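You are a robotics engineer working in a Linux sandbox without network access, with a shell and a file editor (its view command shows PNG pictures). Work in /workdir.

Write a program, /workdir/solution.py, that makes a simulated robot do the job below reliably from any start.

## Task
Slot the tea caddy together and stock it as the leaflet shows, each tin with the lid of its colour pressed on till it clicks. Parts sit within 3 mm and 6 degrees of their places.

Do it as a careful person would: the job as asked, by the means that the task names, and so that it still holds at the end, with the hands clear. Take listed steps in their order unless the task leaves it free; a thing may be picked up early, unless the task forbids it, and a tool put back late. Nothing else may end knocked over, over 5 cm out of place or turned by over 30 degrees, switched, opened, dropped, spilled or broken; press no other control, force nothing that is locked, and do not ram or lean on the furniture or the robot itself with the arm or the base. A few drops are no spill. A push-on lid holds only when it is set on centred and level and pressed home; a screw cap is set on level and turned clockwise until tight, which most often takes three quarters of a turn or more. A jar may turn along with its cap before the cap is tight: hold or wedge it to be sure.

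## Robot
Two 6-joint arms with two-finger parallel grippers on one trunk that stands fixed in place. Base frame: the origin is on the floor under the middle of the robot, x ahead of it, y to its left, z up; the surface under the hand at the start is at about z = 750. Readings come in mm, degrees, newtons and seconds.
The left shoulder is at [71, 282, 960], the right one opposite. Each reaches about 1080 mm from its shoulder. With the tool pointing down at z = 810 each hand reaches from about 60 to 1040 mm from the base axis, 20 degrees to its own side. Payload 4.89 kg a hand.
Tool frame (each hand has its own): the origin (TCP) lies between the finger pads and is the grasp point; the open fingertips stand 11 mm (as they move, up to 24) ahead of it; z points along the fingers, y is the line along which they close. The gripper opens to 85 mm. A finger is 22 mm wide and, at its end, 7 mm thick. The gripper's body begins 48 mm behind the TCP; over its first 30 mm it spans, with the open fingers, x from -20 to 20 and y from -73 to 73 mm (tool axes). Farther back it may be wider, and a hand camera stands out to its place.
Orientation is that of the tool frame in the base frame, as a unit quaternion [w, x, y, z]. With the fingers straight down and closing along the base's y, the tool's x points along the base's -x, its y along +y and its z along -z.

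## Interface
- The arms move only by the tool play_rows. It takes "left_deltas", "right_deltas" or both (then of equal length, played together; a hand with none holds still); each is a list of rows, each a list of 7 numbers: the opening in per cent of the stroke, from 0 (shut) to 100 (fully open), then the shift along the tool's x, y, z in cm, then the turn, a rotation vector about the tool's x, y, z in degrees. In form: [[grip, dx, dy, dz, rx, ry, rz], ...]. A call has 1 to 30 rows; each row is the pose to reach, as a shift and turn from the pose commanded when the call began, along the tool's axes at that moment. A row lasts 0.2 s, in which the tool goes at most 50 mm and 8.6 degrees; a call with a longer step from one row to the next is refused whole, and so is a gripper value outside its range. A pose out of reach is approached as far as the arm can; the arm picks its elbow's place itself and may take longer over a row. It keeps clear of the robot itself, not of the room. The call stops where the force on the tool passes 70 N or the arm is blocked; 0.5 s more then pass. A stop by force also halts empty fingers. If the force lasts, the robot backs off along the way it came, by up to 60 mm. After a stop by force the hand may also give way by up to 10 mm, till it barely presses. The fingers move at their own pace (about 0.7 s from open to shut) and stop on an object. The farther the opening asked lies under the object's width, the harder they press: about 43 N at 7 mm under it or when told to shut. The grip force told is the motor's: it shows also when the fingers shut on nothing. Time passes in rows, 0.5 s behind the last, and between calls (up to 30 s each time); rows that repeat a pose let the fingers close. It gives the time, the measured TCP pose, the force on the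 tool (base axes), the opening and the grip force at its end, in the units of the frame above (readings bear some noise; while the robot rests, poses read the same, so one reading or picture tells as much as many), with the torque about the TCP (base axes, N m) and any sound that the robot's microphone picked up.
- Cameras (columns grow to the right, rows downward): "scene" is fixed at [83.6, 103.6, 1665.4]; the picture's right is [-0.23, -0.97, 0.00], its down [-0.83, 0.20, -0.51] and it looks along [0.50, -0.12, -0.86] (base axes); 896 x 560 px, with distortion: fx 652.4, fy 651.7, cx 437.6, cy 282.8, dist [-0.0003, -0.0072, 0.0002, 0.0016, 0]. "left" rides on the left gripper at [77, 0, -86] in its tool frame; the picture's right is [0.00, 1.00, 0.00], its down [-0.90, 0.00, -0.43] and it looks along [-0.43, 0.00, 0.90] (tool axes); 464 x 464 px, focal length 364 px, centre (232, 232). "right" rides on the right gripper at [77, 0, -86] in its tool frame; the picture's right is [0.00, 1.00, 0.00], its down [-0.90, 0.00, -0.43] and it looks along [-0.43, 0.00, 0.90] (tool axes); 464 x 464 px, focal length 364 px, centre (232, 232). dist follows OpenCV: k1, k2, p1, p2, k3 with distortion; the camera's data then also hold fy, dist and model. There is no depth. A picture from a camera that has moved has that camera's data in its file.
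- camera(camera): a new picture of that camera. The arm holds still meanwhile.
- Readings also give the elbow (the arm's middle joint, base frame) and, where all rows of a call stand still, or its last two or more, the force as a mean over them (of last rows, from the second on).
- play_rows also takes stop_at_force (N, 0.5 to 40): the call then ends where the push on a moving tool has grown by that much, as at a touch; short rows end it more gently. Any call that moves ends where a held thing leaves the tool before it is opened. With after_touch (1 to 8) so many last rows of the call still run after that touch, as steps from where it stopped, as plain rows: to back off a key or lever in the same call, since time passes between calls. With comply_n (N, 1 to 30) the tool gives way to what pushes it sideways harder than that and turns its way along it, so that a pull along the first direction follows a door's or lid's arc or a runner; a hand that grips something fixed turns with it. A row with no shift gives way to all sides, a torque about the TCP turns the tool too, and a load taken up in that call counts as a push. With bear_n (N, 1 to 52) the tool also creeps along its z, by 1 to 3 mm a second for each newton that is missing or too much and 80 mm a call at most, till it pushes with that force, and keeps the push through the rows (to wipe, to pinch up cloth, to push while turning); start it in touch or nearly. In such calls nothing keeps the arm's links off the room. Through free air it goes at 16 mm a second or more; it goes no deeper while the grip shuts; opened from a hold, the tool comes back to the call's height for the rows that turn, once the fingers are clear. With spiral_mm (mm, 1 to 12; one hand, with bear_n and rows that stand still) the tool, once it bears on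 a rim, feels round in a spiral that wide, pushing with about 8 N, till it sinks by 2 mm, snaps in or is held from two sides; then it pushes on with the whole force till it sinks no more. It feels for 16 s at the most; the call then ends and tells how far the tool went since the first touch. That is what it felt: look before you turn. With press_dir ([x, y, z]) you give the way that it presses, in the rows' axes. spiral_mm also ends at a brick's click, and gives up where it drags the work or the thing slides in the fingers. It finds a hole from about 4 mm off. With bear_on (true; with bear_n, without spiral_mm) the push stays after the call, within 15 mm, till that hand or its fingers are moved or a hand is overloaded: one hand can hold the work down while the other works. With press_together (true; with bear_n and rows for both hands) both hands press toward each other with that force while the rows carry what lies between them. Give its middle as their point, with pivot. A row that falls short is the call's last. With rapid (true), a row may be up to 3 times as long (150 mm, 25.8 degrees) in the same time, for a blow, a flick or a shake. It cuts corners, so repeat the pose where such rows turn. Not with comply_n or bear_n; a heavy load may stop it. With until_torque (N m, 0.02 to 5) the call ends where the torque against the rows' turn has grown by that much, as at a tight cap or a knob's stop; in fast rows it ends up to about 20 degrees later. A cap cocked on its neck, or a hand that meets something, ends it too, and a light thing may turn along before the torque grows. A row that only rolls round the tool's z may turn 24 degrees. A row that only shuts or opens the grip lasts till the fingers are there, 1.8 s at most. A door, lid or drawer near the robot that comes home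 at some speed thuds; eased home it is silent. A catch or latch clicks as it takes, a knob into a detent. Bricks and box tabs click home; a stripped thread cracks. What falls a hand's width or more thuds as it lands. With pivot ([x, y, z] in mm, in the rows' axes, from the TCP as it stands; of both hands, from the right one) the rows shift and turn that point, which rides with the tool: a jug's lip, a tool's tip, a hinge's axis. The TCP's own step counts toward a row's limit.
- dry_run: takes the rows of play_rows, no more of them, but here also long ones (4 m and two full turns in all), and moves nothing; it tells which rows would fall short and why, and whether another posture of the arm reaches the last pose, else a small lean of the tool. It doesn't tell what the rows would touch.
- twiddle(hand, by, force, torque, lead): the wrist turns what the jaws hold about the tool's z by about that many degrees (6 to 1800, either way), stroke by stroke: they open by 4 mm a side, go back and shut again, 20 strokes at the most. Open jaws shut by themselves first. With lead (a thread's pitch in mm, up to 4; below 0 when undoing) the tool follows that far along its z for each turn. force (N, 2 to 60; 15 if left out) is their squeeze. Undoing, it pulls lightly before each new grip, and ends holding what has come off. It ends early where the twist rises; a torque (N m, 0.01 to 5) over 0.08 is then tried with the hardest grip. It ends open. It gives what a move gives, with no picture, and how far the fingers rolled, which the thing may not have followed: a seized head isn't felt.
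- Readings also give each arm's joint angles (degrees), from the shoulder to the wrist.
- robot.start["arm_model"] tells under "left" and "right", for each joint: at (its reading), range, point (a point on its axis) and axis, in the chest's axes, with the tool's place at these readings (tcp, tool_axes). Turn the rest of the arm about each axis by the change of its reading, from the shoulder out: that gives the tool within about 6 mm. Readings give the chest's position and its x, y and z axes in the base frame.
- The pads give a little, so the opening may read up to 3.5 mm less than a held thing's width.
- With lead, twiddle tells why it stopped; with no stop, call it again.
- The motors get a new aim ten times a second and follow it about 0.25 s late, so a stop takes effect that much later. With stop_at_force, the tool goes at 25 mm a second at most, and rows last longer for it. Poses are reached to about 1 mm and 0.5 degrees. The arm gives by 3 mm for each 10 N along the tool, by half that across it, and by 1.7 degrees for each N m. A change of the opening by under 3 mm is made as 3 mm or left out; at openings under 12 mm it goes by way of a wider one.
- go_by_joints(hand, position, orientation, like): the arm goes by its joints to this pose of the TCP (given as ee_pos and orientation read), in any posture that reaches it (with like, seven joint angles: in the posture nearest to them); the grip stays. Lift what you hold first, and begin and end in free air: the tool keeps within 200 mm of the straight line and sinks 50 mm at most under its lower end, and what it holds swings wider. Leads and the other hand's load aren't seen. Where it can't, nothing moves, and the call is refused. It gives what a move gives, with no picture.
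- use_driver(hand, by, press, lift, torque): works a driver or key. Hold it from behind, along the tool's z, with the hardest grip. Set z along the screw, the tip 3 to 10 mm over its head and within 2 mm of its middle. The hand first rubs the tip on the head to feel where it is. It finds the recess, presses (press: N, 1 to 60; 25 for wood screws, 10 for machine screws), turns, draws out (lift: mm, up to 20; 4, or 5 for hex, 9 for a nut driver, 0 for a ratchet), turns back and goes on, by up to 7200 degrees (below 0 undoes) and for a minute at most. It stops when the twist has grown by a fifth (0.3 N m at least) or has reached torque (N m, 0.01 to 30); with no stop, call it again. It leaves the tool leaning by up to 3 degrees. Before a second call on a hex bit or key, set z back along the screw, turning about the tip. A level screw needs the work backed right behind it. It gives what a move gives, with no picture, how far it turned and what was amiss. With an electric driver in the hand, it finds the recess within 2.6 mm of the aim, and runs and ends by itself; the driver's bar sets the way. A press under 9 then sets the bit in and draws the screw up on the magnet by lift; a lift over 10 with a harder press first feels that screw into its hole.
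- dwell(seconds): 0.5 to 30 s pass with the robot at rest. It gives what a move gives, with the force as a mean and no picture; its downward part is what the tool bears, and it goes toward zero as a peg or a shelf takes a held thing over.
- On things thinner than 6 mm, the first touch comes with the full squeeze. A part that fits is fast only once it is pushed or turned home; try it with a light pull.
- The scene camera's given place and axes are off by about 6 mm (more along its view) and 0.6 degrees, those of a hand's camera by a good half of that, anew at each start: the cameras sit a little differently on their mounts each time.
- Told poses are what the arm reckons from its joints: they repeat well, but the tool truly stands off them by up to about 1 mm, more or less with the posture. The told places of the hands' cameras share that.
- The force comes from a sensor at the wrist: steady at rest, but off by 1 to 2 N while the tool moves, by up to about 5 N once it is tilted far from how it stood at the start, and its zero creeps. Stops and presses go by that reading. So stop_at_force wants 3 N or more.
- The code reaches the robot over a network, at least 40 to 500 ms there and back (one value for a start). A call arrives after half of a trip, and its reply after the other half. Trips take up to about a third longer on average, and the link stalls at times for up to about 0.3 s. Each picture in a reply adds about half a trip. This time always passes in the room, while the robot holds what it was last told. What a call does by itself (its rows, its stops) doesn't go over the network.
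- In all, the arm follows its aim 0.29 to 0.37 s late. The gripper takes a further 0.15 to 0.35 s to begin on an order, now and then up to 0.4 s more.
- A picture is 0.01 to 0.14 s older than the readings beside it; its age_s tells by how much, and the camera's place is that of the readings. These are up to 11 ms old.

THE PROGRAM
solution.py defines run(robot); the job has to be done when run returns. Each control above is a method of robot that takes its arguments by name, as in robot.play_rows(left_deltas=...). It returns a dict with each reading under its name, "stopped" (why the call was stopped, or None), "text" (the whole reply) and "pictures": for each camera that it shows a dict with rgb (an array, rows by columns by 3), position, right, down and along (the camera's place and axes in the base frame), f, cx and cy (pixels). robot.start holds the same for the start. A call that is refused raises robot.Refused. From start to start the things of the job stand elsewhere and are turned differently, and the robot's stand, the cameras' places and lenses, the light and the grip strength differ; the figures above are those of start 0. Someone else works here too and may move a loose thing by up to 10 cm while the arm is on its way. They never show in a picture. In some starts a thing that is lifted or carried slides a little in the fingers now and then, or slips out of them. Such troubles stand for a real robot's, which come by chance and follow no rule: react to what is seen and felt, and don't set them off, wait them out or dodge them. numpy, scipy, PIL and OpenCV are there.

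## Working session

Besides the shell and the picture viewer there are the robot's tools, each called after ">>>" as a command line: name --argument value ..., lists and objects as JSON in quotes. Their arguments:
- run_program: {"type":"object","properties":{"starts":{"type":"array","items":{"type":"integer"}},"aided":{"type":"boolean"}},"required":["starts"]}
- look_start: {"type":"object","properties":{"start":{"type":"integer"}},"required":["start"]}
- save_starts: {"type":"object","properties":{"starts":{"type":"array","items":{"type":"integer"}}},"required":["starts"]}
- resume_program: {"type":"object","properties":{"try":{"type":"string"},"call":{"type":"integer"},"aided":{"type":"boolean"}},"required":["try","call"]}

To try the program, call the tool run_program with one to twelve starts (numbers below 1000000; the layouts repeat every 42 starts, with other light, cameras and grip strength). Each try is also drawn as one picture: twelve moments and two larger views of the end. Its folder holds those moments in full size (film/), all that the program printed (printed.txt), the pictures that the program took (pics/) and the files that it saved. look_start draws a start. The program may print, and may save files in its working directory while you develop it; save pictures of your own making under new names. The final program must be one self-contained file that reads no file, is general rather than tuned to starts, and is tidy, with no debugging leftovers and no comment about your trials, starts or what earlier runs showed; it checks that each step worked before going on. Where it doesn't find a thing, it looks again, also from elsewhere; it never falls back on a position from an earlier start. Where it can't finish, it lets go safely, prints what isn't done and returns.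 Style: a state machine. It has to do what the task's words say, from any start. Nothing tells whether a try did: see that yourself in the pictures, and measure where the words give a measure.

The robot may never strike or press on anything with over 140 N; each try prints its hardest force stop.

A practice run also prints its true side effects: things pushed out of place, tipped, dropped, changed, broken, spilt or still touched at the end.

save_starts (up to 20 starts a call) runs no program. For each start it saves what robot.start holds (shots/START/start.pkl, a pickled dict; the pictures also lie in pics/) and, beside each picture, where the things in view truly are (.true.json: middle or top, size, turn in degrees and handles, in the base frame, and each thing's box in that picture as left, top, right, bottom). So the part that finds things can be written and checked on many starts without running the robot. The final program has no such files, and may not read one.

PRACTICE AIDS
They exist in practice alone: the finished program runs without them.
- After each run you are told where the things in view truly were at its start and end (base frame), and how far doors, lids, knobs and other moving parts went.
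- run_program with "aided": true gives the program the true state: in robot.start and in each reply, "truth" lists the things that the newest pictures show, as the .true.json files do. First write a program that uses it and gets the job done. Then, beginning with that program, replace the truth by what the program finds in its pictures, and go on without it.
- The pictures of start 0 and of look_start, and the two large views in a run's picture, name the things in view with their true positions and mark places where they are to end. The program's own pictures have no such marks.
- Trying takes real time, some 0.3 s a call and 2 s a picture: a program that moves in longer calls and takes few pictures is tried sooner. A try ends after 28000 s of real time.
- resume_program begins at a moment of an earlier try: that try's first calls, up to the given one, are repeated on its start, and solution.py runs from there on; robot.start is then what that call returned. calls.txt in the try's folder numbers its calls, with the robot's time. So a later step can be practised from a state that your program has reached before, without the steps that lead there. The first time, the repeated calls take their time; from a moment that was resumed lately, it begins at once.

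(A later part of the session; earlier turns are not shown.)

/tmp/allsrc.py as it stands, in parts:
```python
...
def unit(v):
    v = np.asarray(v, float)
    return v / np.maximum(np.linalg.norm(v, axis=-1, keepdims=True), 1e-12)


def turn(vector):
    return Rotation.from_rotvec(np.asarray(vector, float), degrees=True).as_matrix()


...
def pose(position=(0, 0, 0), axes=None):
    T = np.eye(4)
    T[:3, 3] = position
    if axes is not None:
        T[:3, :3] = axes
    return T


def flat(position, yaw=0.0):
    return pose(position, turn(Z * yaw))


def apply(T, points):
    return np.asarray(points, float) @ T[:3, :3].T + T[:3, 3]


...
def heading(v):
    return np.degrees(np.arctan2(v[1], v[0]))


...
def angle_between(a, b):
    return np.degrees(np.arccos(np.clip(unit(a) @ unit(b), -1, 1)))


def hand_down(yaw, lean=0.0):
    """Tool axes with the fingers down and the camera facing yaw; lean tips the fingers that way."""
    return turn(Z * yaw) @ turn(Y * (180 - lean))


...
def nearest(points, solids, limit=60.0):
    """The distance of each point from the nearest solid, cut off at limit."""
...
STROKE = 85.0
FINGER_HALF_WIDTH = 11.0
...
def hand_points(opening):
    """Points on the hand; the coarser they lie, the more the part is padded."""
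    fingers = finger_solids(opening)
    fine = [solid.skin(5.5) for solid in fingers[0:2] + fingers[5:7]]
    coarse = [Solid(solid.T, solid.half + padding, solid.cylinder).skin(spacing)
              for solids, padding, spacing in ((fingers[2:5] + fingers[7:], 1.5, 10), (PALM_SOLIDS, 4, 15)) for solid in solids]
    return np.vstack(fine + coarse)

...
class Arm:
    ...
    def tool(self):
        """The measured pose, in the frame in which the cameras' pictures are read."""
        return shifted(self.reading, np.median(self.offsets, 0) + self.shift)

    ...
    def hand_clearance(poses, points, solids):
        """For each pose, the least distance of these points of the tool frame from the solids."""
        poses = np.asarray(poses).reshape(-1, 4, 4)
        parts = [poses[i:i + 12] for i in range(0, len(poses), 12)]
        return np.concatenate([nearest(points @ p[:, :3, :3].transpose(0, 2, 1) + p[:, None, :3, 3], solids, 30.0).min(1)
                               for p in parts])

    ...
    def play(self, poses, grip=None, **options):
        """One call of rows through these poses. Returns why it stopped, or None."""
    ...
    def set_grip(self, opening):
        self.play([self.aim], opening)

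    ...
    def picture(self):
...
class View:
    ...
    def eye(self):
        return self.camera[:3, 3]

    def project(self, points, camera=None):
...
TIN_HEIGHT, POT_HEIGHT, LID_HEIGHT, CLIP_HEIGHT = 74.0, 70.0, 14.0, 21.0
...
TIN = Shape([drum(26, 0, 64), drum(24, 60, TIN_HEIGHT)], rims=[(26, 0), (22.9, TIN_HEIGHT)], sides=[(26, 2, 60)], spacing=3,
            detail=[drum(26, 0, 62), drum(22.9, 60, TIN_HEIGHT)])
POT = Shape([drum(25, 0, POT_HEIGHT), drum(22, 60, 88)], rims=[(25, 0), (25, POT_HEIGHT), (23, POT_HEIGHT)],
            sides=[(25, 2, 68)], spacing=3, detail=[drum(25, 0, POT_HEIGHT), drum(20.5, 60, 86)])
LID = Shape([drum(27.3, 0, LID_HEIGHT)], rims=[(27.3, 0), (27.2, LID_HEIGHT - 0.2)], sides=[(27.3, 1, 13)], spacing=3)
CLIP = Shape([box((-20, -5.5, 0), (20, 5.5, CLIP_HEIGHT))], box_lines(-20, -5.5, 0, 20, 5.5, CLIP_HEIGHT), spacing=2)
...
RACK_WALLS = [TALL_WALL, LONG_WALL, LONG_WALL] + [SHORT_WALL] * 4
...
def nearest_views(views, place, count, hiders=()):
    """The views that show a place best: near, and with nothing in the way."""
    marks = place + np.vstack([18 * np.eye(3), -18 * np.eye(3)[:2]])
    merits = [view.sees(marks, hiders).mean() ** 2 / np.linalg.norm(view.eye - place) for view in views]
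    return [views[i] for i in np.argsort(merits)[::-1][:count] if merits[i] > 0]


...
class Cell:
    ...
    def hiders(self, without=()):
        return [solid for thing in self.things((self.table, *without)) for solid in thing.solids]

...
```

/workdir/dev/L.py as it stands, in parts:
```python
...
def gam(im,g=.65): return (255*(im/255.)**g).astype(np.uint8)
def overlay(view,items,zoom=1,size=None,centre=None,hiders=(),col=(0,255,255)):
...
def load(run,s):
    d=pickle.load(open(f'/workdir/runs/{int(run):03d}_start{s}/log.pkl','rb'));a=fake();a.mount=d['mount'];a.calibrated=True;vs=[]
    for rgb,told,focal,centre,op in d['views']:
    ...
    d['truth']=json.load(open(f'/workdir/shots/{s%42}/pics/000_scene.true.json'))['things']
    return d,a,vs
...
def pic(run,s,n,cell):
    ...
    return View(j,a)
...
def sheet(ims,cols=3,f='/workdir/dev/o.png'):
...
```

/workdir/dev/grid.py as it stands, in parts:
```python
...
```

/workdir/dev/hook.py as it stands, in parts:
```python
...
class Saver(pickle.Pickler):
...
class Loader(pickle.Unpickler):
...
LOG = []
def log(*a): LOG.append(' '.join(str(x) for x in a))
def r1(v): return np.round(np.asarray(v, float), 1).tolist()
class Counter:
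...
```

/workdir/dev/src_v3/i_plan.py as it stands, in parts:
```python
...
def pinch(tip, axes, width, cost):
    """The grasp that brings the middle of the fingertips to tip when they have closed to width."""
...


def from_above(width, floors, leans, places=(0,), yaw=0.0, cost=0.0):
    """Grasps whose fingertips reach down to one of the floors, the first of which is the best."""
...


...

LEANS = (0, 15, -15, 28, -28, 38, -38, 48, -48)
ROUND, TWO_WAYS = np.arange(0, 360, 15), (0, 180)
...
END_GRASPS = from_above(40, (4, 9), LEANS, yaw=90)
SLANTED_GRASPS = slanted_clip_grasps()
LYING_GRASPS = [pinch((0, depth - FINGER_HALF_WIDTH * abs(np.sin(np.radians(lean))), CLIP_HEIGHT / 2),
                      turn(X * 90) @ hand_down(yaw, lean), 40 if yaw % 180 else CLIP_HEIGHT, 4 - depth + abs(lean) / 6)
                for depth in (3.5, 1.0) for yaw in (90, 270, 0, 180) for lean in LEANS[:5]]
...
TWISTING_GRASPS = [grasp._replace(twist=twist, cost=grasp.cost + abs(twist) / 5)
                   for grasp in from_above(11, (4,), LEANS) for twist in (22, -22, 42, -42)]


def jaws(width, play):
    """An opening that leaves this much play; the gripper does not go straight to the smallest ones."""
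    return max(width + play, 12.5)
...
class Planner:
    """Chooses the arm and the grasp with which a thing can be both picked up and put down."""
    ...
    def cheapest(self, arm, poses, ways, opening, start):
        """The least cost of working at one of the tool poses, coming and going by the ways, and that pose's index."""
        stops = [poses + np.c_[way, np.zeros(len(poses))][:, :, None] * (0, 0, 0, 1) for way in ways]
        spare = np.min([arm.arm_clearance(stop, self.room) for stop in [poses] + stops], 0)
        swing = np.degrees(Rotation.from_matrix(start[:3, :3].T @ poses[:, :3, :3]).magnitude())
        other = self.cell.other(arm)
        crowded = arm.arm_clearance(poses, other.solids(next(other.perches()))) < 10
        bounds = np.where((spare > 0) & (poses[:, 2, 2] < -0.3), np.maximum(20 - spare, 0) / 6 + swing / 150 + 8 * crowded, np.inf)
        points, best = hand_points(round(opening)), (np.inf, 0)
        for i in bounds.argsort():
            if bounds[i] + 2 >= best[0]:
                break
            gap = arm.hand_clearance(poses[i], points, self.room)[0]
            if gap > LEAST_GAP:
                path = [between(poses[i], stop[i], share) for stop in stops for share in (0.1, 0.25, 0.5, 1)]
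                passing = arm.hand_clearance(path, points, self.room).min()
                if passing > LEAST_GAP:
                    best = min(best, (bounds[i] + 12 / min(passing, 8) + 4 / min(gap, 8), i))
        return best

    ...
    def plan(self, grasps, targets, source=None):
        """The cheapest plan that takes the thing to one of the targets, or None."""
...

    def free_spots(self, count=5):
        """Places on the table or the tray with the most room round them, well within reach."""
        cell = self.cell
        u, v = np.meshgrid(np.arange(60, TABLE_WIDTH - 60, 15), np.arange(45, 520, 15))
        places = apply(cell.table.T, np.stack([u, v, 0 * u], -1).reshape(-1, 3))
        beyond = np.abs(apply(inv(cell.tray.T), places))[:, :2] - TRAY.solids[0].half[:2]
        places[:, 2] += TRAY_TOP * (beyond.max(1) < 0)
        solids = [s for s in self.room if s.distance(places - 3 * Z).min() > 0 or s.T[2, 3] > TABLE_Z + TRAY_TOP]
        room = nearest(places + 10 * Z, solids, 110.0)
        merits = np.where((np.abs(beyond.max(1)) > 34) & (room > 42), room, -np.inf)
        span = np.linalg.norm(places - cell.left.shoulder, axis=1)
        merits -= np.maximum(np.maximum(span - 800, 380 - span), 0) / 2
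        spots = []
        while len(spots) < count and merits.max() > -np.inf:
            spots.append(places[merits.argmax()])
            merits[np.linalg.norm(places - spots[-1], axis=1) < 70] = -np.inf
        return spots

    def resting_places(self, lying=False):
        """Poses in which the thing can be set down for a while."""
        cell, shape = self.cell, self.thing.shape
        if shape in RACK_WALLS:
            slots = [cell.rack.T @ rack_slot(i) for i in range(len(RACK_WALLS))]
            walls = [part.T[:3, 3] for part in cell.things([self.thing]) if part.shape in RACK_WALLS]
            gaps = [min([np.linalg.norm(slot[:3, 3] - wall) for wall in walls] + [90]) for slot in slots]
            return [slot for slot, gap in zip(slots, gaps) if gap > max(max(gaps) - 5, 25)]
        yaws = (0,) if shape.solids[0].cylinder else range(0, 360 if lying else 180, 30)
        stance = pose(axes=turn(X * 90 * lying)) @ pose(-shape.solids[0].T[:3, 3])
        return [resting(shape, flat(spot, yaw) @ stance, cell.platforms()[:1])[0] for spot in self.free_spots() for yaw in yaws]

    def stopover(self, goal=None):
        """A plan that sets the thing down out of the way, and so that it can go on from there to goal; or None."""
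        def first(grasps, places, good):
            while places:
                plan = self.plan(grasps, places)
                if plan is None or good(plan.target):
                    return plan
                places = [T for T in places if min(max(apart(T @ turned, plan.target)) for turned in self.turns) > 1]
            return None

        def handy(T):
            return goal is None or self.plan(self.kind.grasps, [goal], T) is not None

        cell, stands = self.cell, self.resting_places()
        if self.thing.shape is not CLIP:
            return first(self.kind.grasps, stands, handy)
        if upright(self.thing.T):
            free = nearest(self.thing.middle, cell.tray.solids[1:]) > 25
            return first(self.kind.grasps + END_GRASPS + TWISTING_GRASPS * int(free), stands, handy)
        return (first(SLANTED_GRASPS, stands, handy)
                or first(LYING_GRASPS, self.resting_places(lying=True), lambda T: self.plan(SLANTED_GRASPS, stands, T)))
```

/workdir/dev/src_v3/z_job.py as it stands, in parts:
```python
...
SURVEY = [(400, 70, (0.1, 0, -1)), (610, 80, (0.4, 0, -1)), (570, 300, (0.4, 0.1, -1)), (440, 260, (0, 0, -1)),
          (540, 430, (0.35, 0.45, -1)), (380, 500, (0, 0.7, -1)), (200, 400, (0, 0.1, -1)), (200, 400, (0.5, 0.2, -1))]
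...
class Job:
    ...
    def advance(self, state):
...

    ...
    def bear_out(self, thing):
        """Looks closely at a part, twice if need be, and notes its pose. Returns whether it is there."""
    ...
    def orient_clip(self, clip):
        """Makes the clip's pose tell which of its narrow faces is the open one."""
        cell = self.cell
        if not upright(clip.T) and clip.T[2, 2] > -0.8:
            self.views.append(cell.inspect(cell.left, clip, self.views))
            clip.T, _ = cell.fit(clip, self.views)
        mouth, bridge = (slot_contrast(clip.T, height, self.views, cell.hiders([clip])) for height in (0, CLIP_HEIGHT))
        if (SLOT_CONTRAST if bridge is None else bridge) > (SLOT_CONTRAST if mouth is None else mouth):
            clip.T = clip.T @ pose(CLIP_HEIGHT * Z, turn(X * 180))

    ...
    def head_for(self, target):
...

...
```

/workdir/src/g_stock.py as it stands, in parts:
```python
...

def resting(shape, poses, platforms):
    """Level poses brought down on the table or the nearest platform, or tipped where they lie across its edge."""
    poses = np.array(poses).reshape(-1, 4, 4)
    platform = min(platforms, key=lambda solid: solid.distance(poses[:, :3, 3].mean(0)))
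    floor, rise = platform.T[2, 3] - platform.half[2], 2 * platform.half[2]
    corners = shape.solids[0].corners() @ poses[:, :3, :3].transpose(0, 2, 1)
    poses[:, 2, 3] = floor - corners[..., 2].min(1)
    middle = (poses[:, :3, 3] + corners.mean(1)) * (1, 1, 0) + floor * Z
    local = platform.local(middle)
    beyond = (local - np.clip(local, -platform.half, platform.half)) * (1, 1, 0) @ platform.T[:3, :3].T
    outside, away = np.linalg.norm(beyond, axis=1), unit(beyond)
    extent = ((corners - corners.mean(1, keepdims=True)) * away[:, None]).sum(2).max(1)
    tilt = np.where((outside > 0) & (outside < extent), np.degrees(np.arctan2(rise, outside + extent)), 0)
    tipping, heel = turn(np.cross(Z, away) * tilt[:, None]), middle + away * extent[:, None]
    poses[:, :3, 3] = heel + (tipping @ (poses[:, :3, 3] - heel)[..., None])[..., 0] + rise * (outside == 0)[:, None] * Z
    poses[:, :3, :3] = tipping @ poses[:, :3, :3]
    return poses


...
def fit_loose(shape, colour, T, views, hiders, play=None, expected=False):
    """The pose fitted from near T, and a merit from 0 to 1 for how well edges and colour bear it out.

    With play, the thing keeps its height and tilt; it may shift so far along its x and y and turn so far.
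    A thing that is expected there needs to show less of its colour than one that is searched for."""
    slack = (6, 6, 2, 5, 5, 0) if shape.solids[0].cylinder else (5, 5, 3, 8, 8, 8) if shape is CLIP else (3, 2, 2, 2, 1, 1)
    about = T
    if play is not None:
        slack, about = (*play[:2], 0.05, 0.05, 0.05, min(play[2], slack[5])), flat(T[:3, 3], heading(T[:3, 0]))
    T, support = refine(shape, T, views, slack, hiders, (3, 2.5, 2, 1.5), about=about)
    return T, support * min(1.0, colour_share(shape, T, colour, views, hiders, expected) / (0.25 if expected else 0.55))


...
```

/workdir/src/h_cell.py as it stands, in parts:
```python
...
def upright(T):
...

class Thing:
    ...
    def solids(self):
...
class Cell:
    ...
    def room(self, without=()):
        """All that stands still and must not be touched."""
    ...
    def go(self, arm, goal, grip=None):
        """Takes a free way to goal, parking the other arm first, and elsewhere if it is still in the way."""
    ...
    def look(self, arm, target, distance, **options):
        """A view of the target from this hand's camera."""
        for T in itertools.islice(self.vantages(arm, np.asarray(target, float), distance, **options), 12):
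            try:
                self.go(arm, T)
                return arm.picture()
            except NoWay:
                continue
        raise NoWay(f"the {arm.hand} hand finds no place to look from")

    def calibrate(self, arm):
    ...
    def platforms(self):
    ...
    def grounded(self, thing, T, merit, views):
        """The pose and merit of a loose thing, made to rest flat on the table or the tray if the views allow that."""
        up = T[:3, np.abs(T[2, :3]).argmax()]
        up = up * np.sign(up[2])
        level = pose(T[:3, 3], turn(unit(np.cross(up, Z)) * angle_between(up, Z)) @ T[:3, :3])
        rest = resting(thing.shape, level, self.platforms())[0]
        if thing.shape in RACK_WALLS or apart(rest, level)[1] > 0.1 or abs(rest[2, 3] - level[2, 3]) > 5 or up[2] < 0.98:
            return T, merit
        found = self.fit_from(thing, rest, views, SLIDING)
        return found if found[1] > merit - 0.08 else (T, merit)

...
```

View /workdir/dev/o.png

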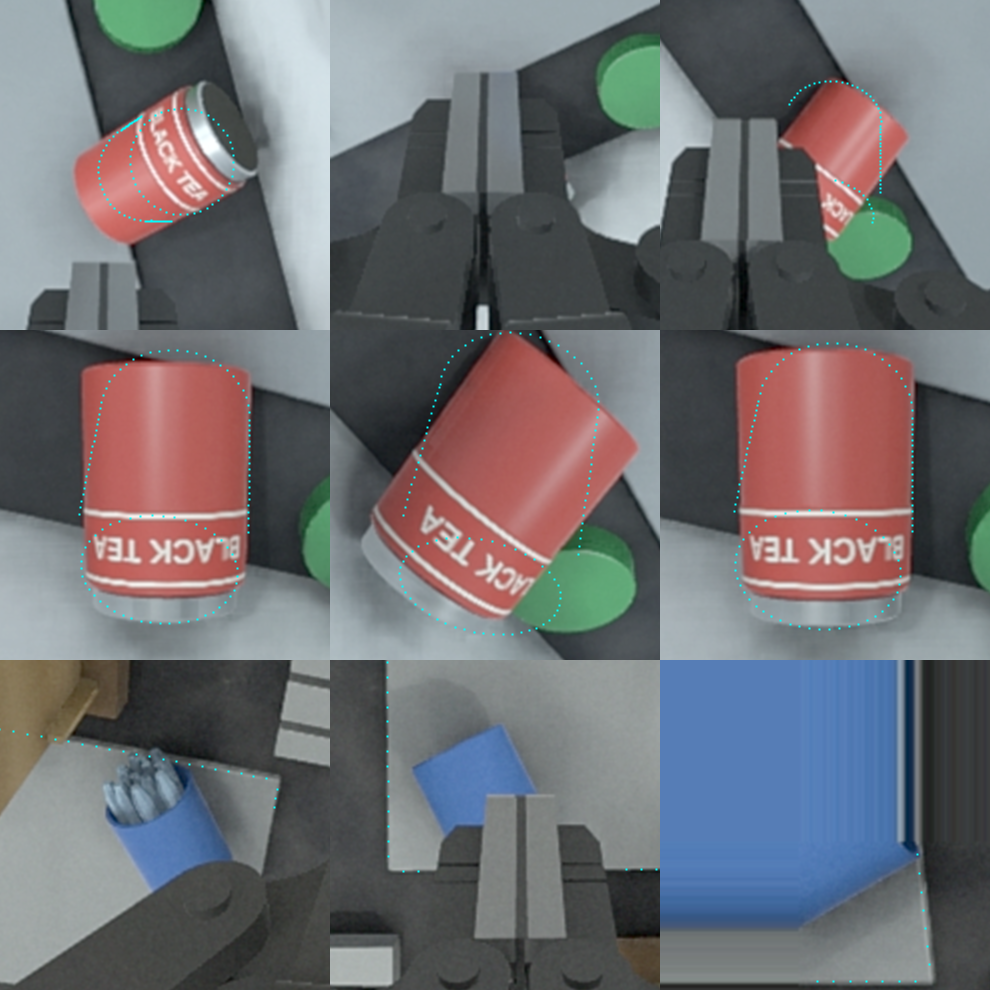

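```bash
cd /workdir; grep -H "recover" runs/01[4-9]_*/log.txt runs/020_*/log.txt | cut -c1-200; ls runs | wc -l; ls runs/020_start9 | head -30; sed -n 1,400p runs/020_start9/log.txt | tail -40
```

```text
runs/015_start12/log.txt:recover white name clip call 278 pic 85 t 594 the white name clip is no longer where it was
runs/015_start12/log.txt:recover white name clip call 290 pic 89 t 621 the white name clip is no longer where it was
runs/015_start12/log.txt:recover white name clip call 339 pic 108 t 767 the white name clip is no longer where it was
runs/015_start12/log.txt:recover white name clip call 355 pic 110 t 821 the white name clip slipped out of the fingers
runs/015_start12/log.txt:recover white name clip call 393 pic 124 t 920 the white name clip is no longer where it was
runs/015_start12/log.txt:recover white name clip call 404 pic 127 t 947 a finger met something beside the white name clip
runs/015_start12/log.txt:recover white name clip call 414 pic 129 t 968 the white name clip cannot be got at
runs/015_start12/log.txt:recover white name clip call 584 pic 201 t 1587 the white name clip cannot be got at
runs/015_start12/log.txt:recover white name clip call 592 pic 203 t 1629 the white name clip cannot be got at
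runs/015_start19/log.txt:recover white name clip call 201 pic 59 t 400 the white name clip is no longer where it was
runs/015_start19/log.txt:recover white name clip call 217 pic 62 t 442 the white name clip is no longer where it was
runs/015_start19/log.txt:recover white name clip call 233 pic 65 t 484 the white name clip is no longer where it was
runs/015_start19/log.txt:recover white name clip call 249 pic 68 t 526 the white name clip is no longer where it was
runs/015_start19/log.txt:recover white name clip call 261 pic 71 t 563 the white name clip is no longer where it was
runs/015_start19/log.txt:recover white name clip call 273 pic 74 t 601 the white name clip is no longer where it was
runs/015_start19/log.txt:recover white name clip call 289 pic 77 t 643 the white name clip is no longer where it was
runs/015_start19/log.txt:recover white name clip call 301 pic 80 t 682 the white name clip is no longer where it was
runs/015_start19/log.txt:recover white name clip call 315 pic 83 t 722 the white name clip is no longer where it was
runs/015_start19/log.txt:recover white name clip call 329 pic 86 t 761 the white name clip is no longer where it was
runs/015_start19/log.txt:recover white name clip call 341 pic 89 t 799 the white name clip is no longer where it was
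runs/015_start19/log.txt:recover white name clip call 353 pic 92 t 837 the white name clip is no longer where it was
runs/015_start20/log.txt:recover short wall call 364 pic 70 t 1030 the base is not to be found
runs/015_start20/log.txt:recover short wall call 375 pic 74 t 1059 the base is not to be found
runs/015_start20/log.txt:recover short wall call 385 pic 78 t 1083 the base is not to be found
runs/015_start20/log.txt:recover short wall call 395 pic 82 t 1107 the base is not to be found
runs/015_start20/log.txt:recover short wall call 405 pic 86 t 1131 the base is not to be found
runs/015_start20/log.txt:recover short wall call 415 pic 90 t 1155 the base is not to be found
runs/015_start20/log.txt:recover short wall call 425 pic 94 t 1179 the base is not to be found
runs/015_start20/log.txt:recover short wall call 435 pic 98 t 1203 the base is not to be found
runs/015_start20/log.txt:recover short wall call 445 pic 102 t 1227 the base is not to be found
runs/015_start20/log.txt:recover short wall call 455 pic 106 t 1252 the base is not to be found
runs/015_start20/log.txt:recover short wall call 465 pic 110 t 1276 the base is not to be found
runs/015_start20/log.txt:recover short wall call 475 pic 114 t 1300 the base is not to be found
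runs/015_start20/log.txt:recover short wall call 485 pic 118 t 1324 the base is not to be found
runs/015_start20/log.txt:recover short wall call 495 pic 122 t 1348 the base is not to be found
runs/015_start20/log.txt:recover short wall call 505 pic 126 t 1372 the base is not to be found
runs/015_start20/log.txt:recover short wall call 515 pic 130 t 1396 the base is not to be found
runs/015_start20/log.txt:recover short wall call 525 pic 134 t 1421 the base is not to be found
runs/015_start20/log.txt:recover short wall call 535 pic 138 t 1446 the base is not to be found
runs/015_start20/log.txt:recover short wall call 545 pic 142 t 1470 the base is not to be found
runs/015_start20/log.txt:recover short wall call 555 pic 146 t 1495 the base is not to be found
runs/015_start20/log.txt:recover short wall call 565 pic 150 t 1520 the base is not to be found
runs/015_start20/log.txt:recover short wall call 575 pic 154 t 1545 the base is not to be found
runs/015_start20/log.txt:recover short wall call 585 pic 158 t 1570 the base is not to be found
runs/015_start20/log.txt:recover short wall call 595 pic 162 t 1595 the base is not to be found
runs/015_start20/log.txt:recover short wall call 608 pic 167 t 1631 the base is not to be found
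runs/017_start12/log.txt:recover brown name clip call 236 pic 70 t 512 the left arm finds no free way
runs/017_start12/log.txt:recover brown name clip call 247 pic 72 t 551 the left arm finds no free way
runs/017_start19/log.txt:recover brown name clip call 284 pic 77 t 583 the brown name clip cannot be got at
runs/017_start19/log.txt:recover brown name clip call 287 pic 78 t 611 the brown name clip cannot be got at
runs/017_start19/log.txt:recover brown name clip call 363 pic 97 t 803 the base is not to be found
runs/017_start19/log.txt:recover brown name clip call 374 pic 101 t 831 the base is not to be found
runs/017_start19/log.txt:recover brown name clip call 385 pic 105 t 860 the base is not to be found
runs/017_start19/log.txt:recover brown name clip call 396 pic 109 t 890 the base is not to be found
runs/017_start19/log.txt:recover brown name clip call 407 pic 113 t 920 the base is not to be found
runs/017_start19/log.txt:recover brown name clip call 418 pic 117 t 950 the base is not to be found
runs/017_start19/log.txt:recover brown name clip call 429 pic 121 t 979 the base is not to be found
runs/017_start19/log.txt:recover brown name clip call 440 pic 125 t 1008 the base is not to be found
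runs/017_start19/log.txt:recover brown name clip call 451 pic 129 t 1037 the base is not to be found
runs/017_start19/log.txt:recover brown name clip call 462 pic 133 t 1067 the base is not to be found
runs/017_start19/log.txt:recover brown name clip call 473 pic 137 t 1096 the base is not to be found
runs/017_start19/log.txt:recover brown name clip call 484 pic 141 t 1125 the base is not to be found
runs/017_start19/log.txt:recover brown name clip call 495 pic 145 t 1154 the base is not to be found
runs/017_start19/log.txt:recover brown name clip call 506 pic 149 t 1183 the base is not to be found
runs/017_start19/log.txt:recover brown name clip call 517 pic 153 t 1212 the base is not to be found
runs/017_start19/log.txt:recover brown name clip call 528 pic 157 t 1241 the base is not to be found
runs/017_start19/log.txt:recover brown name clip call 539 pic 161 t 1269 the base is not to be found
runs/017_start19/log.txt:recover brown name clip call 550 pic 165 t 1298 the base is not to be found
runs/017_start19/log.txt:recover brown name clip call 561 pic 169 t 1326 the base is not to be found
runs/017_start19/log.txt:recover brown name clip call 572 pic 173 t 1355 the base is not to be found
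runs/017_start19/log.txt:recover brown name clip call 583 pic 177 t 1383 the base is not to be found
runs/017_start19/log.txt:recover brown name clip call 594 pic 181 t 1412 the base is not to be found
runs/017_start19/log.txt:recover brown name clip call 605 pic 185 t 1440 the base is not to be found
runs/017_start20/log.txt:recover None call 50 pic 19 t 112 the right arm fell short of its goal
runs/017_start20/log.txt:recover short wall call 54 pic 20 t 118 the short wall cannot be got at
runs/017_start20/log.txt:recover short wall call 57 pic 21 t 123 the short wall cannot be got at
runs/017_start20/log.txt:recover short wall call 60 pic 22 t 129 the short wall cannot be got at
runs/017_start20/log.txt:recover short wall call 63 pic 23 t 135 the short wall cannot be got at
runs/017_start20/log.txt:recover short wall call 66 pic 24 t 140 the short wall cannot be got at
runs/017_start20/log.txt:recover short wall call 69 pic 25 t 147 the short wall cannot be got at
runs/017_start20/log.txt:recover short wall call 72 pic 26 t 152 the short wall cannot be got at
runs/017_start20/log.txt:recover short wall call 75 pic 27 t 158 the short wall cannot be got at
runs/017_start20/log.txt:recover short wall call 78 pic 28 t 164 the short wall cannot be got at
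runs/017_start20/log.txt:recover short wall call 81 pic 29 t 170 the short wall cannot be got at
runs/017_start20/log.txt:recover short wall call 84 pic 30 t 175 the short wall cannot be got at
runs/017_start20/log.txt:recover short wall call 87 pic 31 t 181 the short wall cannot be got at
runs/017_start7/log.txt:recover short wall call 64 pic 27 t 146 the short wall slipped out of the fingers
runs/017_start7/log.txt:recover short wall call 82 pic 33 t 179 the short wall slipped out of the fingers
runs/017_start7/log.txt:recover short wall call 131 pic 46 t 273 the short wall slipped out of the fingers
runs/017_start7/log.txt:recover tall wall call 311 pic 95 t 676 the base is not to be found
runs/017_start7/log.txt:recover tall wall call 320 pic 99 t 692 the base is not to be found
runs/017_start7/log.txt:recover tall wall call 329 pic 103 t 708 the base is not to be found
runs/017_start7/log.txt:recover tall wall call 338 pic 107 t 724 the base is not to be found
runs/017_start7/log.txt:recover tall wall call 347 pic 111 t 740 the base is not to be found
runs/017_start7/log.txt:recover tall wall call 356 pic 115 t 757 the base is not to be found
runs/017_start7/log.txt:recover tall wall call 365 pic 119 t 773 the base is not to be found
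runs/017_start7/log.txt:recover tall wall call 374 pic 123 t 789 the base is not to be found
runs/017_start7/log.txt:recover tall wall call 383 pic 127 t 806 the base is not to be found
runs/017_start7/log.txt:recover tall wall call 392 pic 131 t 822 the base is not to be found
runs/017_start7/log.txt:recover tall wall call 401 pic 135 t 839 the base is not to be found
runs/017_start7/log.txt:recover tall wall call 410 pic 139 t 855 the base is not to be found
runs/017_start7/log.txt:recover tall wall call 419 pic 143 t 872 the base is not to be found
runs/017_start7/log.txt:recover tall wall call 428 pic 147 t 888 the base is not to be found
runs/017_start7/log.txt:recover tall wall call 437 pic 151 t 904 the base is not to be found
runs/017_start7/log.txt:recover tall wall call 446 pic 155 t 921 the base is not to be found
runs/017_start7/log.txt:recover tall wall call 455 pic 159 t 938 the base is not to be found
runs/017_start7/log.txt:recover tall wall call 464 pic 163 t 953 the base is not to be found
runs/017_start7/log.txt:recover tall wall call 473 pic 167 t 969 the base is not to be found
runs/018_start12/log.txt:recover short wall call 88 pic 34 t 176 the short wall slipped out of the fingers
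runs/018_start12/log.txt:recover green lid call 601 pic 152 t 1191 the green lid slipped out of the fingers
runs/018_start20/log.txt:recover green lid call 529 pic 130 t 1218 the left arm fell short of its goal
runs/018_start20/log.txt:recover green lid call 577 pic 143 t 1308 the green lid slipped out of the fingers
runs/018_start7/log.txt:recover green lid call 611 pic 156 t 1212 the green lid slipped out of the fingers
runs/019_start1/log.txt:recover yellow tin call 304 pic 82 t 748 the yellow tin is no longer where it was
runs/019_start1/log.txt:recover yellow tin call 313 pic 85 t 773 the yellow tin is no longer where it was
runs/019_start1/log.txt:recover yellow tin call 322 pic 88 t 799 the yellow tin is no longer where it was
runs/019_start1/log.txt:recover yellow tin call 331 pic 91 t 824 the yellow tin is no longer where it was
runs/019_start1/log.txt:recover yellow tin call 340 pic 94 t 849 the yellow tin is no longer where it was
runs/019_start1/log.txt:recover yellow tin call 349 pic 97 t 874 the yellow tin is no longer where it was
runs/019_start1/log.txt:recover yellow tin call 358 pic 100 t 900 the yellow tin is no longer where it was
runs/019_start1/log.txt:recover yellow tin call 367 pic 103 t 925 the yellow tin is no longer where it was
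runs/019_start1/log.txt:recover yellow tin call 376 pic 106 t 951 the yellow tin is no longer where it was
runs/019_start1/log.txt:recover yellow tin call 385 pic 109 t 975 the yellow tin is no longer where it was
runs/019_start1/log.txt:recover yellow tin call 394 pic 112 t 1001 the yellow tin is no longer where it was
runs/019_start1/log.txt:recover yellow tin call 403 pic 115 t 1026 the yellow tin is no longer where it was
runs/019_start19/log.txt:recover white name clip call 255 pic 69 t 543 the fingers missed the white name clip
runs/019_start22/log.txt:recover brown name clip call 238 pic 67 t 600 the fingers missed the brown name clip
runs/020_start1/log.txt:recover red tin call 303 pic 80 t 770 the red tin slipped out of the fingers
runs/020_start1/log.txt:recover green lid call 345 pic 90 t 869 the fingers missed the green lid
runs/020_start1/log.txt:recover blue pot call 484 pic 122 t 1215 the blue pot slipped out of the fingers
runs/020_start13/log.txt:recover white pot call 392 pic 101 t 918 the white pot is no longer where it was
runs/020_start20/log.txt:recover short wall call 61 pic 26 t 138 the short wall slipped out of the fingers
runs/020_start20/log.txt:recover long wall call 151 pic 45 t 354 the long wall slipped out of the fingers
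runs/020_start20/log.txt:recover red tin call 304 pic 81 t 722 the red tin slipped out of the fingers
runs/020_start29/log.txt:recover short wall call 117 pic 38 t 219 the short wall slipped out of the fingers
runs/020_start29/log.txt:recover white name clip call 214 pic 61 t 415 the fingers missed the white name clip
runs/020_start9/log.txt:recover yellow lid call 411 pic 106 t 870 the yellow lid slipped out of the fingers
runs/020_start9/log.txt:recover blue pot call 477 pic 124 t 998 the blue pot slipped out of the fingers
55
calls.txt
film
film.png
log.txt
pics
printed.txt
solution.py
state_035_find_stock.pkl
state_050_sight.pkl
state_054_choose.pkl
state_059_carry.pkl
state_069_check.pkl
state_071_sight.pkl
state_073_choose.pkl
state_078_carry.pkl
state_088_check.pkl
state_090_sight.pkl
state_092_choose.pkl
state_097_carry.pkl
state_107_check.pkl
state_109_sight.pkl
state_114_choose.pkl
state_119_carry.pkl
state_129_check.pkl
state_131_sight.pkl
state_133_choose.pkl
state_138_carry.pkl
state_146_check.pkl
state_148_sight.pkl
state_150_choose.pkl
   feel 6 True 4.3 [-0.2, 0.5, -0.4]
   fit_level 1 0.99 [1.9, 0.0]
   fit white pot 1 0.99 [0.4, 0.1]
   error [1.9, -0.0, 0.0] True
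sight brown pot call 454 pic 118 t 950 
   fit brown pot 1 0.98 [0.3, 0.0]
   plan left final 7.6 lean 15 open 61.0
   fit_level 1 0.95 [0.2, 0.0]
   fit brown pot 2 0.95 [0.1, 0.0]
   fit_held [3.3, 0.3, -1.7]
   feel 6 True 4.5 [0.6, -0.2, 1.7]
   fit_level 1 0.91 [1.6, 0.0]
   fit brown pot 1 0.89 [1.8, 0.1]
   error [1.6, -0.0, 0.0] True
sight blue pot call 470 pic 122 t 985 
   fit blue pot 1 0.95 [0.5, 0.0]
   plan left final 5.2 lean 0 open 61.0
   fit_level 1 0.96 [0.6, 0.0]
   fit blue pot 2 0.92 [0.4, 0.0]
   STOP 477 stopped in row 6 (left hand): the held thing left the tool; the commanded pose is now the measured one []
recover blue pot call 477 pic 124 t 998 the blue pot slipped out of the fingers
sight blue pot call 478 pic 124 t 999 
   fit blue pot 1 0.02 [0.9, 0.0]
survey blue pot call 480 pic 125 t 1001 the blue pot is not to be found
   find blue pot 3 0.16 ([402.9, 286.0, 6.0], 0)
survey blue pot call 486 pic 128 t 1010 the blue pot is not to be found
   find blue pot 11 0.18 ([407.5, 285.2, 6.0], 0)
survey blue pot call 504 pic 136 t 1044 the blue pot is not to be found
   find blue pot 22 0.23 ([407.5, 285.2, 6.0], 0)
survey blue pot call 532 pic 147 t 1116 the blue pot is not to be found
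   find blue pot 8 0.25 ([404.8, 284.1, 6.0], 0)
   find blue pot 9 0.22 ([404.8, 283.9, 6.0], 0)
survey blue pot call 551 pic 156 t 1150 the blue pot is not to be found
   find blue pot 20 0.22 ([405.2, 284.0, 6.0], 0)
survey blue pot call 579 pic 167 t 1223 the blue pot is not to be found
   find blue pot 8 0.27 ([405.6, 282.8, 6.0], 0)
   find blue pot 9 0.2 ([404.5, 284.3, 6.0], 0)
survey blue pot call 598 pic 176 t 1257 the blue pot is not to be found
   find blue pot 20 0.21 ([405.1, 284.5, 6.0], 0)
finish blue pot call 626 pic 187 t 1330 
```

```bash
cd /workdir; cp -r src dev/src_v4; python - <<'E'
import re
def sub(f,a,b,n=1):
    s=open(f).read(); assert s.count(a)>=1,(f,a); assert n!=1 or s.count(a)==1,(f,a,s.count(a)); open(f,'w').write(s.replace(a,b))
P='src/i_plan.py'
sub(P,'''LEANS = (0, 15,''','''def all_round_grasps(shape):
    """Grasps across a round thing from every slant, which keep clear of the table whichever way up it is."""
    (radius, _, middle), grasps = shape.solids[0].half, []
    for lean in range(-175, 180, 10):
        sine, cosine = np.sin(np.radians(lean)), np.cos(np.radians(lean))
        rise = max(1.5 + FINGER_HALF_WIDTH * abs(sine) - middle, 0) * np.sign(cosine) * (abs(cosine) > 0.4)
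        grasps.append(pinch((8 * sine, 0, middle + rise), hand_down(0, lean), 2 * radius, abs(abs(lean) % 90 - 45) / 10))
    return grasps


LEANS = (0, 15,''')
sub(P,'''                   for grasp in from_above(11, (4,), LEANS) for twist in (22, -22, 42, -42)]
''','''                   for grasp in from_above(11, (4,), LEANS) for twist in (22, -22, 42, -42)]
# The grasps with which a fallen thing is stood up, and those with which it is laid down elsewhere first.
RIGHTING = {CLIP: SLANTED_GRASPS, **{shape: all_round_grasps(shape) for shape in (TIN, POT, LID)}}
SHIFTING = {**RIGHTING, CLIP: LYING_GRASPS + [grasp._replace(tool=flipped(CLIP, np.eye(4)) @ grasp.tool) for grasp in SLANTED_GRASPS]}
''')
sub(P,'''        bounds = np.where((spare > 0) & (poses[:, 2, 2] < -0.3), np.maximum(20 - spare, 0) / 6 + swing / 150 + 8 * crowded, np.inf)
''','''        cant = np.abs(poses[:, 2, 1])
        bounds = np.maximum(20 - spare, 0) / 6 + swing / 150 + 8 * crowded + 25 * cant ** 2
        bounds[(spare <= 0) | (poses[:, 2, 2] > -0.3) | (cant > 0.6)] = np.inf
''')
sub(P,'''    def free_spots(self, count=5):''','''    def free_spots(self, radius, count=5):''')
sub(P,'''(room > 42), room''','''(room > radius), room''')
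sub(P,'''        yaws = (0,) if shape.solids[0].cylinder else range(0, 360 if lying else 180, 30)
''','''        yaws = range(0, 360, 30) if lying else range(0, 180, 30) if shape is CLIP else (0,)
''')
sub(P,'''        return [resting(shape, flat(spot, yaw) @ stance, cell.platforms()[:1])[0] for spot in self.free_spots() for yaw in yaws]
''','''        spots = self.free_spots(60 if lying and shape in (TIN, POT) else 42)
        return [resting(shape, flat(spot, yaw) @ stance, cell.platforms()[:1])[0] for spot in spots for yaw in yaws]
''')
sub(P,'''        cell, stands = self.cell, self.resting_places()
        if self.thing.shape is not CLIP:
            return first(self.kind.grasps, stands, handy)
        if upright(self.thing.T):
            free = nearest(self.thing.middle, cell.tray.solids[1:]) > 25
            return first(self.kind.grasps + END_GRASPS + TWISTING_GRASPS * int(free), stands, handy)
        return (first(SLANTED_GRASPS, stands, handy)
                or first(LYING_GRASPS, self.resting_places(lying=True), lambda T: self.plan(SLANTED_GRASPS, stands, T)))
''','''        shape, stands = self.thing.shape, self.resting_places()
        if shape in RACK_WALLS:
            return first(self.kind.grasps, stands, handy)
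        if upright(self.thing.T):
            free = nearest(self.thing.middle, self.cell.tray.solids[1:]) > 25
            others = END_GRASPS + TWISTING_GRASPS * int(free) if shape is CLIP else []
            return first(self.kind.grasps + others, stands, handy) or first(RIGHTING[shape], stands, handy)
        return (first(RIGHTING[shape], stands, handy)
                or first(SHIFTING[shape], self.resting_places(lying=True), lambda T: self.plan(RIGHTING[shape], stands, T)))
''')
G='src/g_stock.py'
sub(G,'''def resting(shape''','''def flipped(shape, T):
    """The pose at T with the other end up."""
    return T @ pose(2 * shape.solids[0].T[:3, 3], turn(X * 180))


def resting(shape''')
sub(G,'''        slack, about = (*play[:2], 0.05, 0.05, 0.05, min(play[2], slack[5])), flat(T[:3, 3], heading(T[:3, 0]))
''','''        yaw = play[2] if abs(T[2, 2]) < 0.8 else min(play[2], slack[5])
        slack, about = (*play[:2], 0.05, 0.05, 0.05, yaw), flat(T[:3, 3], heading(T[:3, 0]))
''')
H='src/h_cell.py'
sub(H,'''        up = up * np.sign(up[2])
''','''        up = unit(Z - T[2, 2] * T[:3, 2]) if thing.shape.solids[0].cylinder and abs(T[2, 2]) < 0.5 else up * np.sign(up[2])
''')
sub(H,'''                self.go(arm, T)
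                return arm.picture()
''','''                self.go(arm, T)
                in_the_way = distance > 350 and arm.load is None and arm.opening < 50
                if in_the_way and arm.hand_clearance(T, hand_points(STROKE), self.room())[0] > 15:
                    arm.set_grip(STROKE)
                return arm.picture()
''')
sub('src/z_job.py','''clip.T = clip.T @ pose(CLIP_HEIGHT * Z, turn(X * 180))''','''clip.T = flipped(CLIP, clip.T)''')
E
cat > dev/hook_drop.py <<'E'

def lay(job, thing, places, grasps):
    cell = job.cell
    job.thing = thing; job.step = next(s for s in job.steps if s.thing is thing)
    log('lay', thing.name, job.bear_out(thing), ROBOT.n)
    pl = Planner(cell, thing); t = time.time()
    job.plan = pl.plan(grasps, places(pl)); job.final = False
    if job.plan is None: log('  no plan'); return
    log('  plan', job.plan.arm.hand, round(job.plan.cost, 1), round(angle_between(job.plan.grasp.tool[:3, 2], -Z)), round(time.time() - t, 1))
    job.arm, thing.T = job.plan.arm, thing.T @ job.plan.turn; job.head_for(job.plan.target)
    state = job.pick
    while state.__name__ not in ('check', 'next_step', 'sight', 'finish', 'survey'):
        state = job.advance(state)
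    log('  end', state.__name__, job.trouble, job.bear_out(thing), r1(thing.middle), round(angle_between(thing.T[:3, 2], Z)), 'pic', ROBOT.pics)
def run(robot):
    global ROBOT, JOB
    ROBOT = Counter(robot)
    job, name, ROBOT.n = Loader(open(RESUME, 'rb')).load(); JOB = job; cell = job.cell
    by = {p.name: p for p in cell.parts}
    try:
        for name, how in DROPS:
            t = by[name]
            if how in ('lie', 'flip'): lay(job, t, lambda pl: pl.resting_places(lying=True), SHIFTING[t.shape])
            if how == 'flip': lay(job, t, lambda pl: [flipped(t.shape, T) for T in pl.resting_places()], SHIFTING[t.shape] + RIGHTING[t.shape])
        job.views = []
        for u, v, toward in SURVEY[:6]:
            job.views.append(cell.look(cell.left, apply(cell.table.T, (u, v, 20)), 370, toward=cell.table.T[:3, :3] @ toward))
        cell.readings.pop('pictures', None); job.trouble = None
        Saver(open(f'state_{ROBOT.n:03d}_laid.pkl', 'wb')).dump((job, 'next_step', ROBOT.n))
    except Exception:
        print(traceback.format_exc()[-900:])
    open('log.txt', 'w').write('\n'.join(LOG) + '\n')
    print('\n'.join(l for l in LOG if not l.startswith('   ')))
E
cat > /tmp/cfg.py <<'E'
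RESUME='/workdir/runs/020_start9/state_050_sight.pkl'
DROPS=[('white pot','lie'),('brown pot','lie'),('green tin','lie'),('red lid','flip'),('yellow lid','lie')]
E
./build.sh "dev/hook.py dev/hook_drop.py /tmp/cfg.py"; sed -n 48,53p runs/020_start9/calls.txt | cut -c1-150
cd dev; cat > t45.py <<'E'
from L import *
j=state(20,9,'050_sight');c=j.cell
for p in c.parts:
    if p.shape in (TIN,POT,LID):
        t=time.time();pl=Planner(c,p);r=pl.plan(SHIFTING[p.shape],pl.resting_places(lying=True))
        print(p.name,r and (r.arm.hand,round(r.cost,1),round(angle_between(r.grasp.tool[:3,2],-Z))),round(time.time()-t,1))
E
python t45.py
```

```text
48 88.8 s camera
49 92.6 s play_rows
50 92.7 s camera
51 99.0 s play_rows
52 100.2 s play_rows
53 104.3 s play_rows
green lid ('right', np.float64(10.8), 55) 4.6
red lid ('left', np.float64(5.7), 45) 1.0
yellow lid ('left', np.float64(6.0), 45) 1.4
green tin ('left', np.float64(6.7), 45) 1.5
red tin None 1.2
yellow tin ('left', np.float64(7.7), 45) 1.4
white pot ('left', np.float64(21.5), 35) 3.6
brown pot ('left', np.float64(5.4), 45) 1.0
blue pot ('left', np.float64(5.1), 45) 0.6
```

>>> resume_program --try "020_start9" --call 50

```text
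start 9: the program ran to its end; ended at 340 s after 115 calls; force stops 0; side effects: none; picture: runs/021_start9/film.png
truly, at the start (base frame, mm): caddy base middle [474.0, 21.0, 760.0], turned -45.0 degrees; short wall middle [643.0, 191.0, 785.0], turned 45.0 degrees; short wall middle [668.0, 167.0, 785.0], turned 45.0 degrees; short wall middle [692.0, 143.0, 785.0], turned 45.0 degrees; short wall middle [716.0, 119.0, 785.0], turned 45.0 degrees; long wall middle [619.0, 215.0, 780.0], turned 45.0 degrees; long wall middle [595.0, 239.0, 780.0], turned 45.0 degrees; tall wall middle [571.0, 263.0, 810.0], turned 45.0 degrees; green tea tin middle [725.0, -138.0, 793.0], turned -45.0 degrees; red tea tin middle [821.0, -285.0, 787.0], turned -62.0 degrees; yellow tea tin middle [952.0, -56.0, 787.0], turned -112.0 degrees; white pot middle [786.0, -202.0, 800.0], turned 57.0 degrees; white name clip middle [499.0, -168.0, 755.0], turned 56.0 degrees; brown pot middle [899.0, 82.0, 794.0], turned 26.0 degrees; brown name clip middle [436.0, -132.0, 760.0], turned -65.0 degrees; blue pot middle [761.0, -44.0, 800.0], turned -16.0 degrees
truly, at the end (base frame, mm): caddy base middle [474.0, 21.0, 760.0], turned -45.0 degrees; short wall middle [643.0, 191.0, 785.0], turned 45.0 degrees; short wall middle [668.0, 167.0, 785.0], turned 45.0 degrees; short wall middle [692.0, 143.0, 785.0], turned 45.0 degrees; short wall middle [716.0, 119.0, 785.0], turned 45.0 degrees; long wall middle [619.0, 215.0, 780.0], turned 45.0 degrees; long wall middle [595.0, 239.0, 780.0], turned 45.0 degrees; tall wall middle [571.0, 263.0, 810.0], turned 45.0 degrees; green tea tin middle [736.0, -139.0, 782.0], turned 120.0 degrees; red tea tin middle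 [821.0, -285.0, 787.0], turned -62.0 degrees; yellow tea tin middle [952.0, -56.0, 787.0], turned -112.0 degrees; white pot middle [841.0, -145.0, 781.0], turned -180.0 degrees; white name clip middle [499.0, -168.0, 755.0], turned 56.0 degrees; brown pot middle [837.0, 133.0, 775.0], turned -30.0 degrees; brown name clip middle [436.0, -132.0, 760.0], turned -65.0 degrees; blue pot middle [761.0, -44.0, 800.0], turned -16.0 degrees
lay white pot True 54
  plan left 20.6 35 3.6
  end check None True [842.0, -154.4, 780.1] 90 pic 4
lay brown pot True 71
  plan left 5.8 45 1.3
  end check None True [842.0, 141.3, 774.1] 90 pic 8
lay green tin True 89
  plan left 5.4 45 1.0
  end check None True [740.3, -137.2, 781.1] 90 pic 12
lay red lid True 106
  plan left 5.7 45 1.0
  end check None True [607.5, -133.8, 782.9] 96 pic 16
lay red lid True 122
  plan left 6.1 135 1.2
  end check None True [610.8, -134.4, 762.1] 180 pic 20
lay yellow lid True 138
  plan left 5.7 45 0.9
  end check None True [658.8, -193.8, 782.4] 90 pic 24
```

```bash
cd /workdir/dev; ls ../runs/021_start9 | head -20; cat > t46.py <<'E'
from L import *
j=state(21,9,'*laid');c=j.cell;by={p.name:p for p in c.parts}
ims=[]
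for n in ('white pot','brown pot','red lid','yellow lid'):
    p=by[n]
    for v in nearest_views(j.views,p.middle,3,c.hiders([p])): ims.append(cv2.getRectSubPix(cv2.resize(gam(v.rgb),None,fx=2,fy=2,interpolation=cv2.INTER_CUBIC),(260,260),tuple(map(float,2*v.project(p.middle)))))
    v=pic(21,9,{'white pot':3,'brown pot':7,'red lid':19,'yellow lid':23}[n],c);ims.append(overlay(v,[(p.shape,p.T)],1.5,260,p.middle))
sheet(ims,4)
E
python t46.py
```

```text
calls.txt
film
film.png
log.txt
pics
printed.txt
solution.py
state_165_laid.pkl
trace.txt
```

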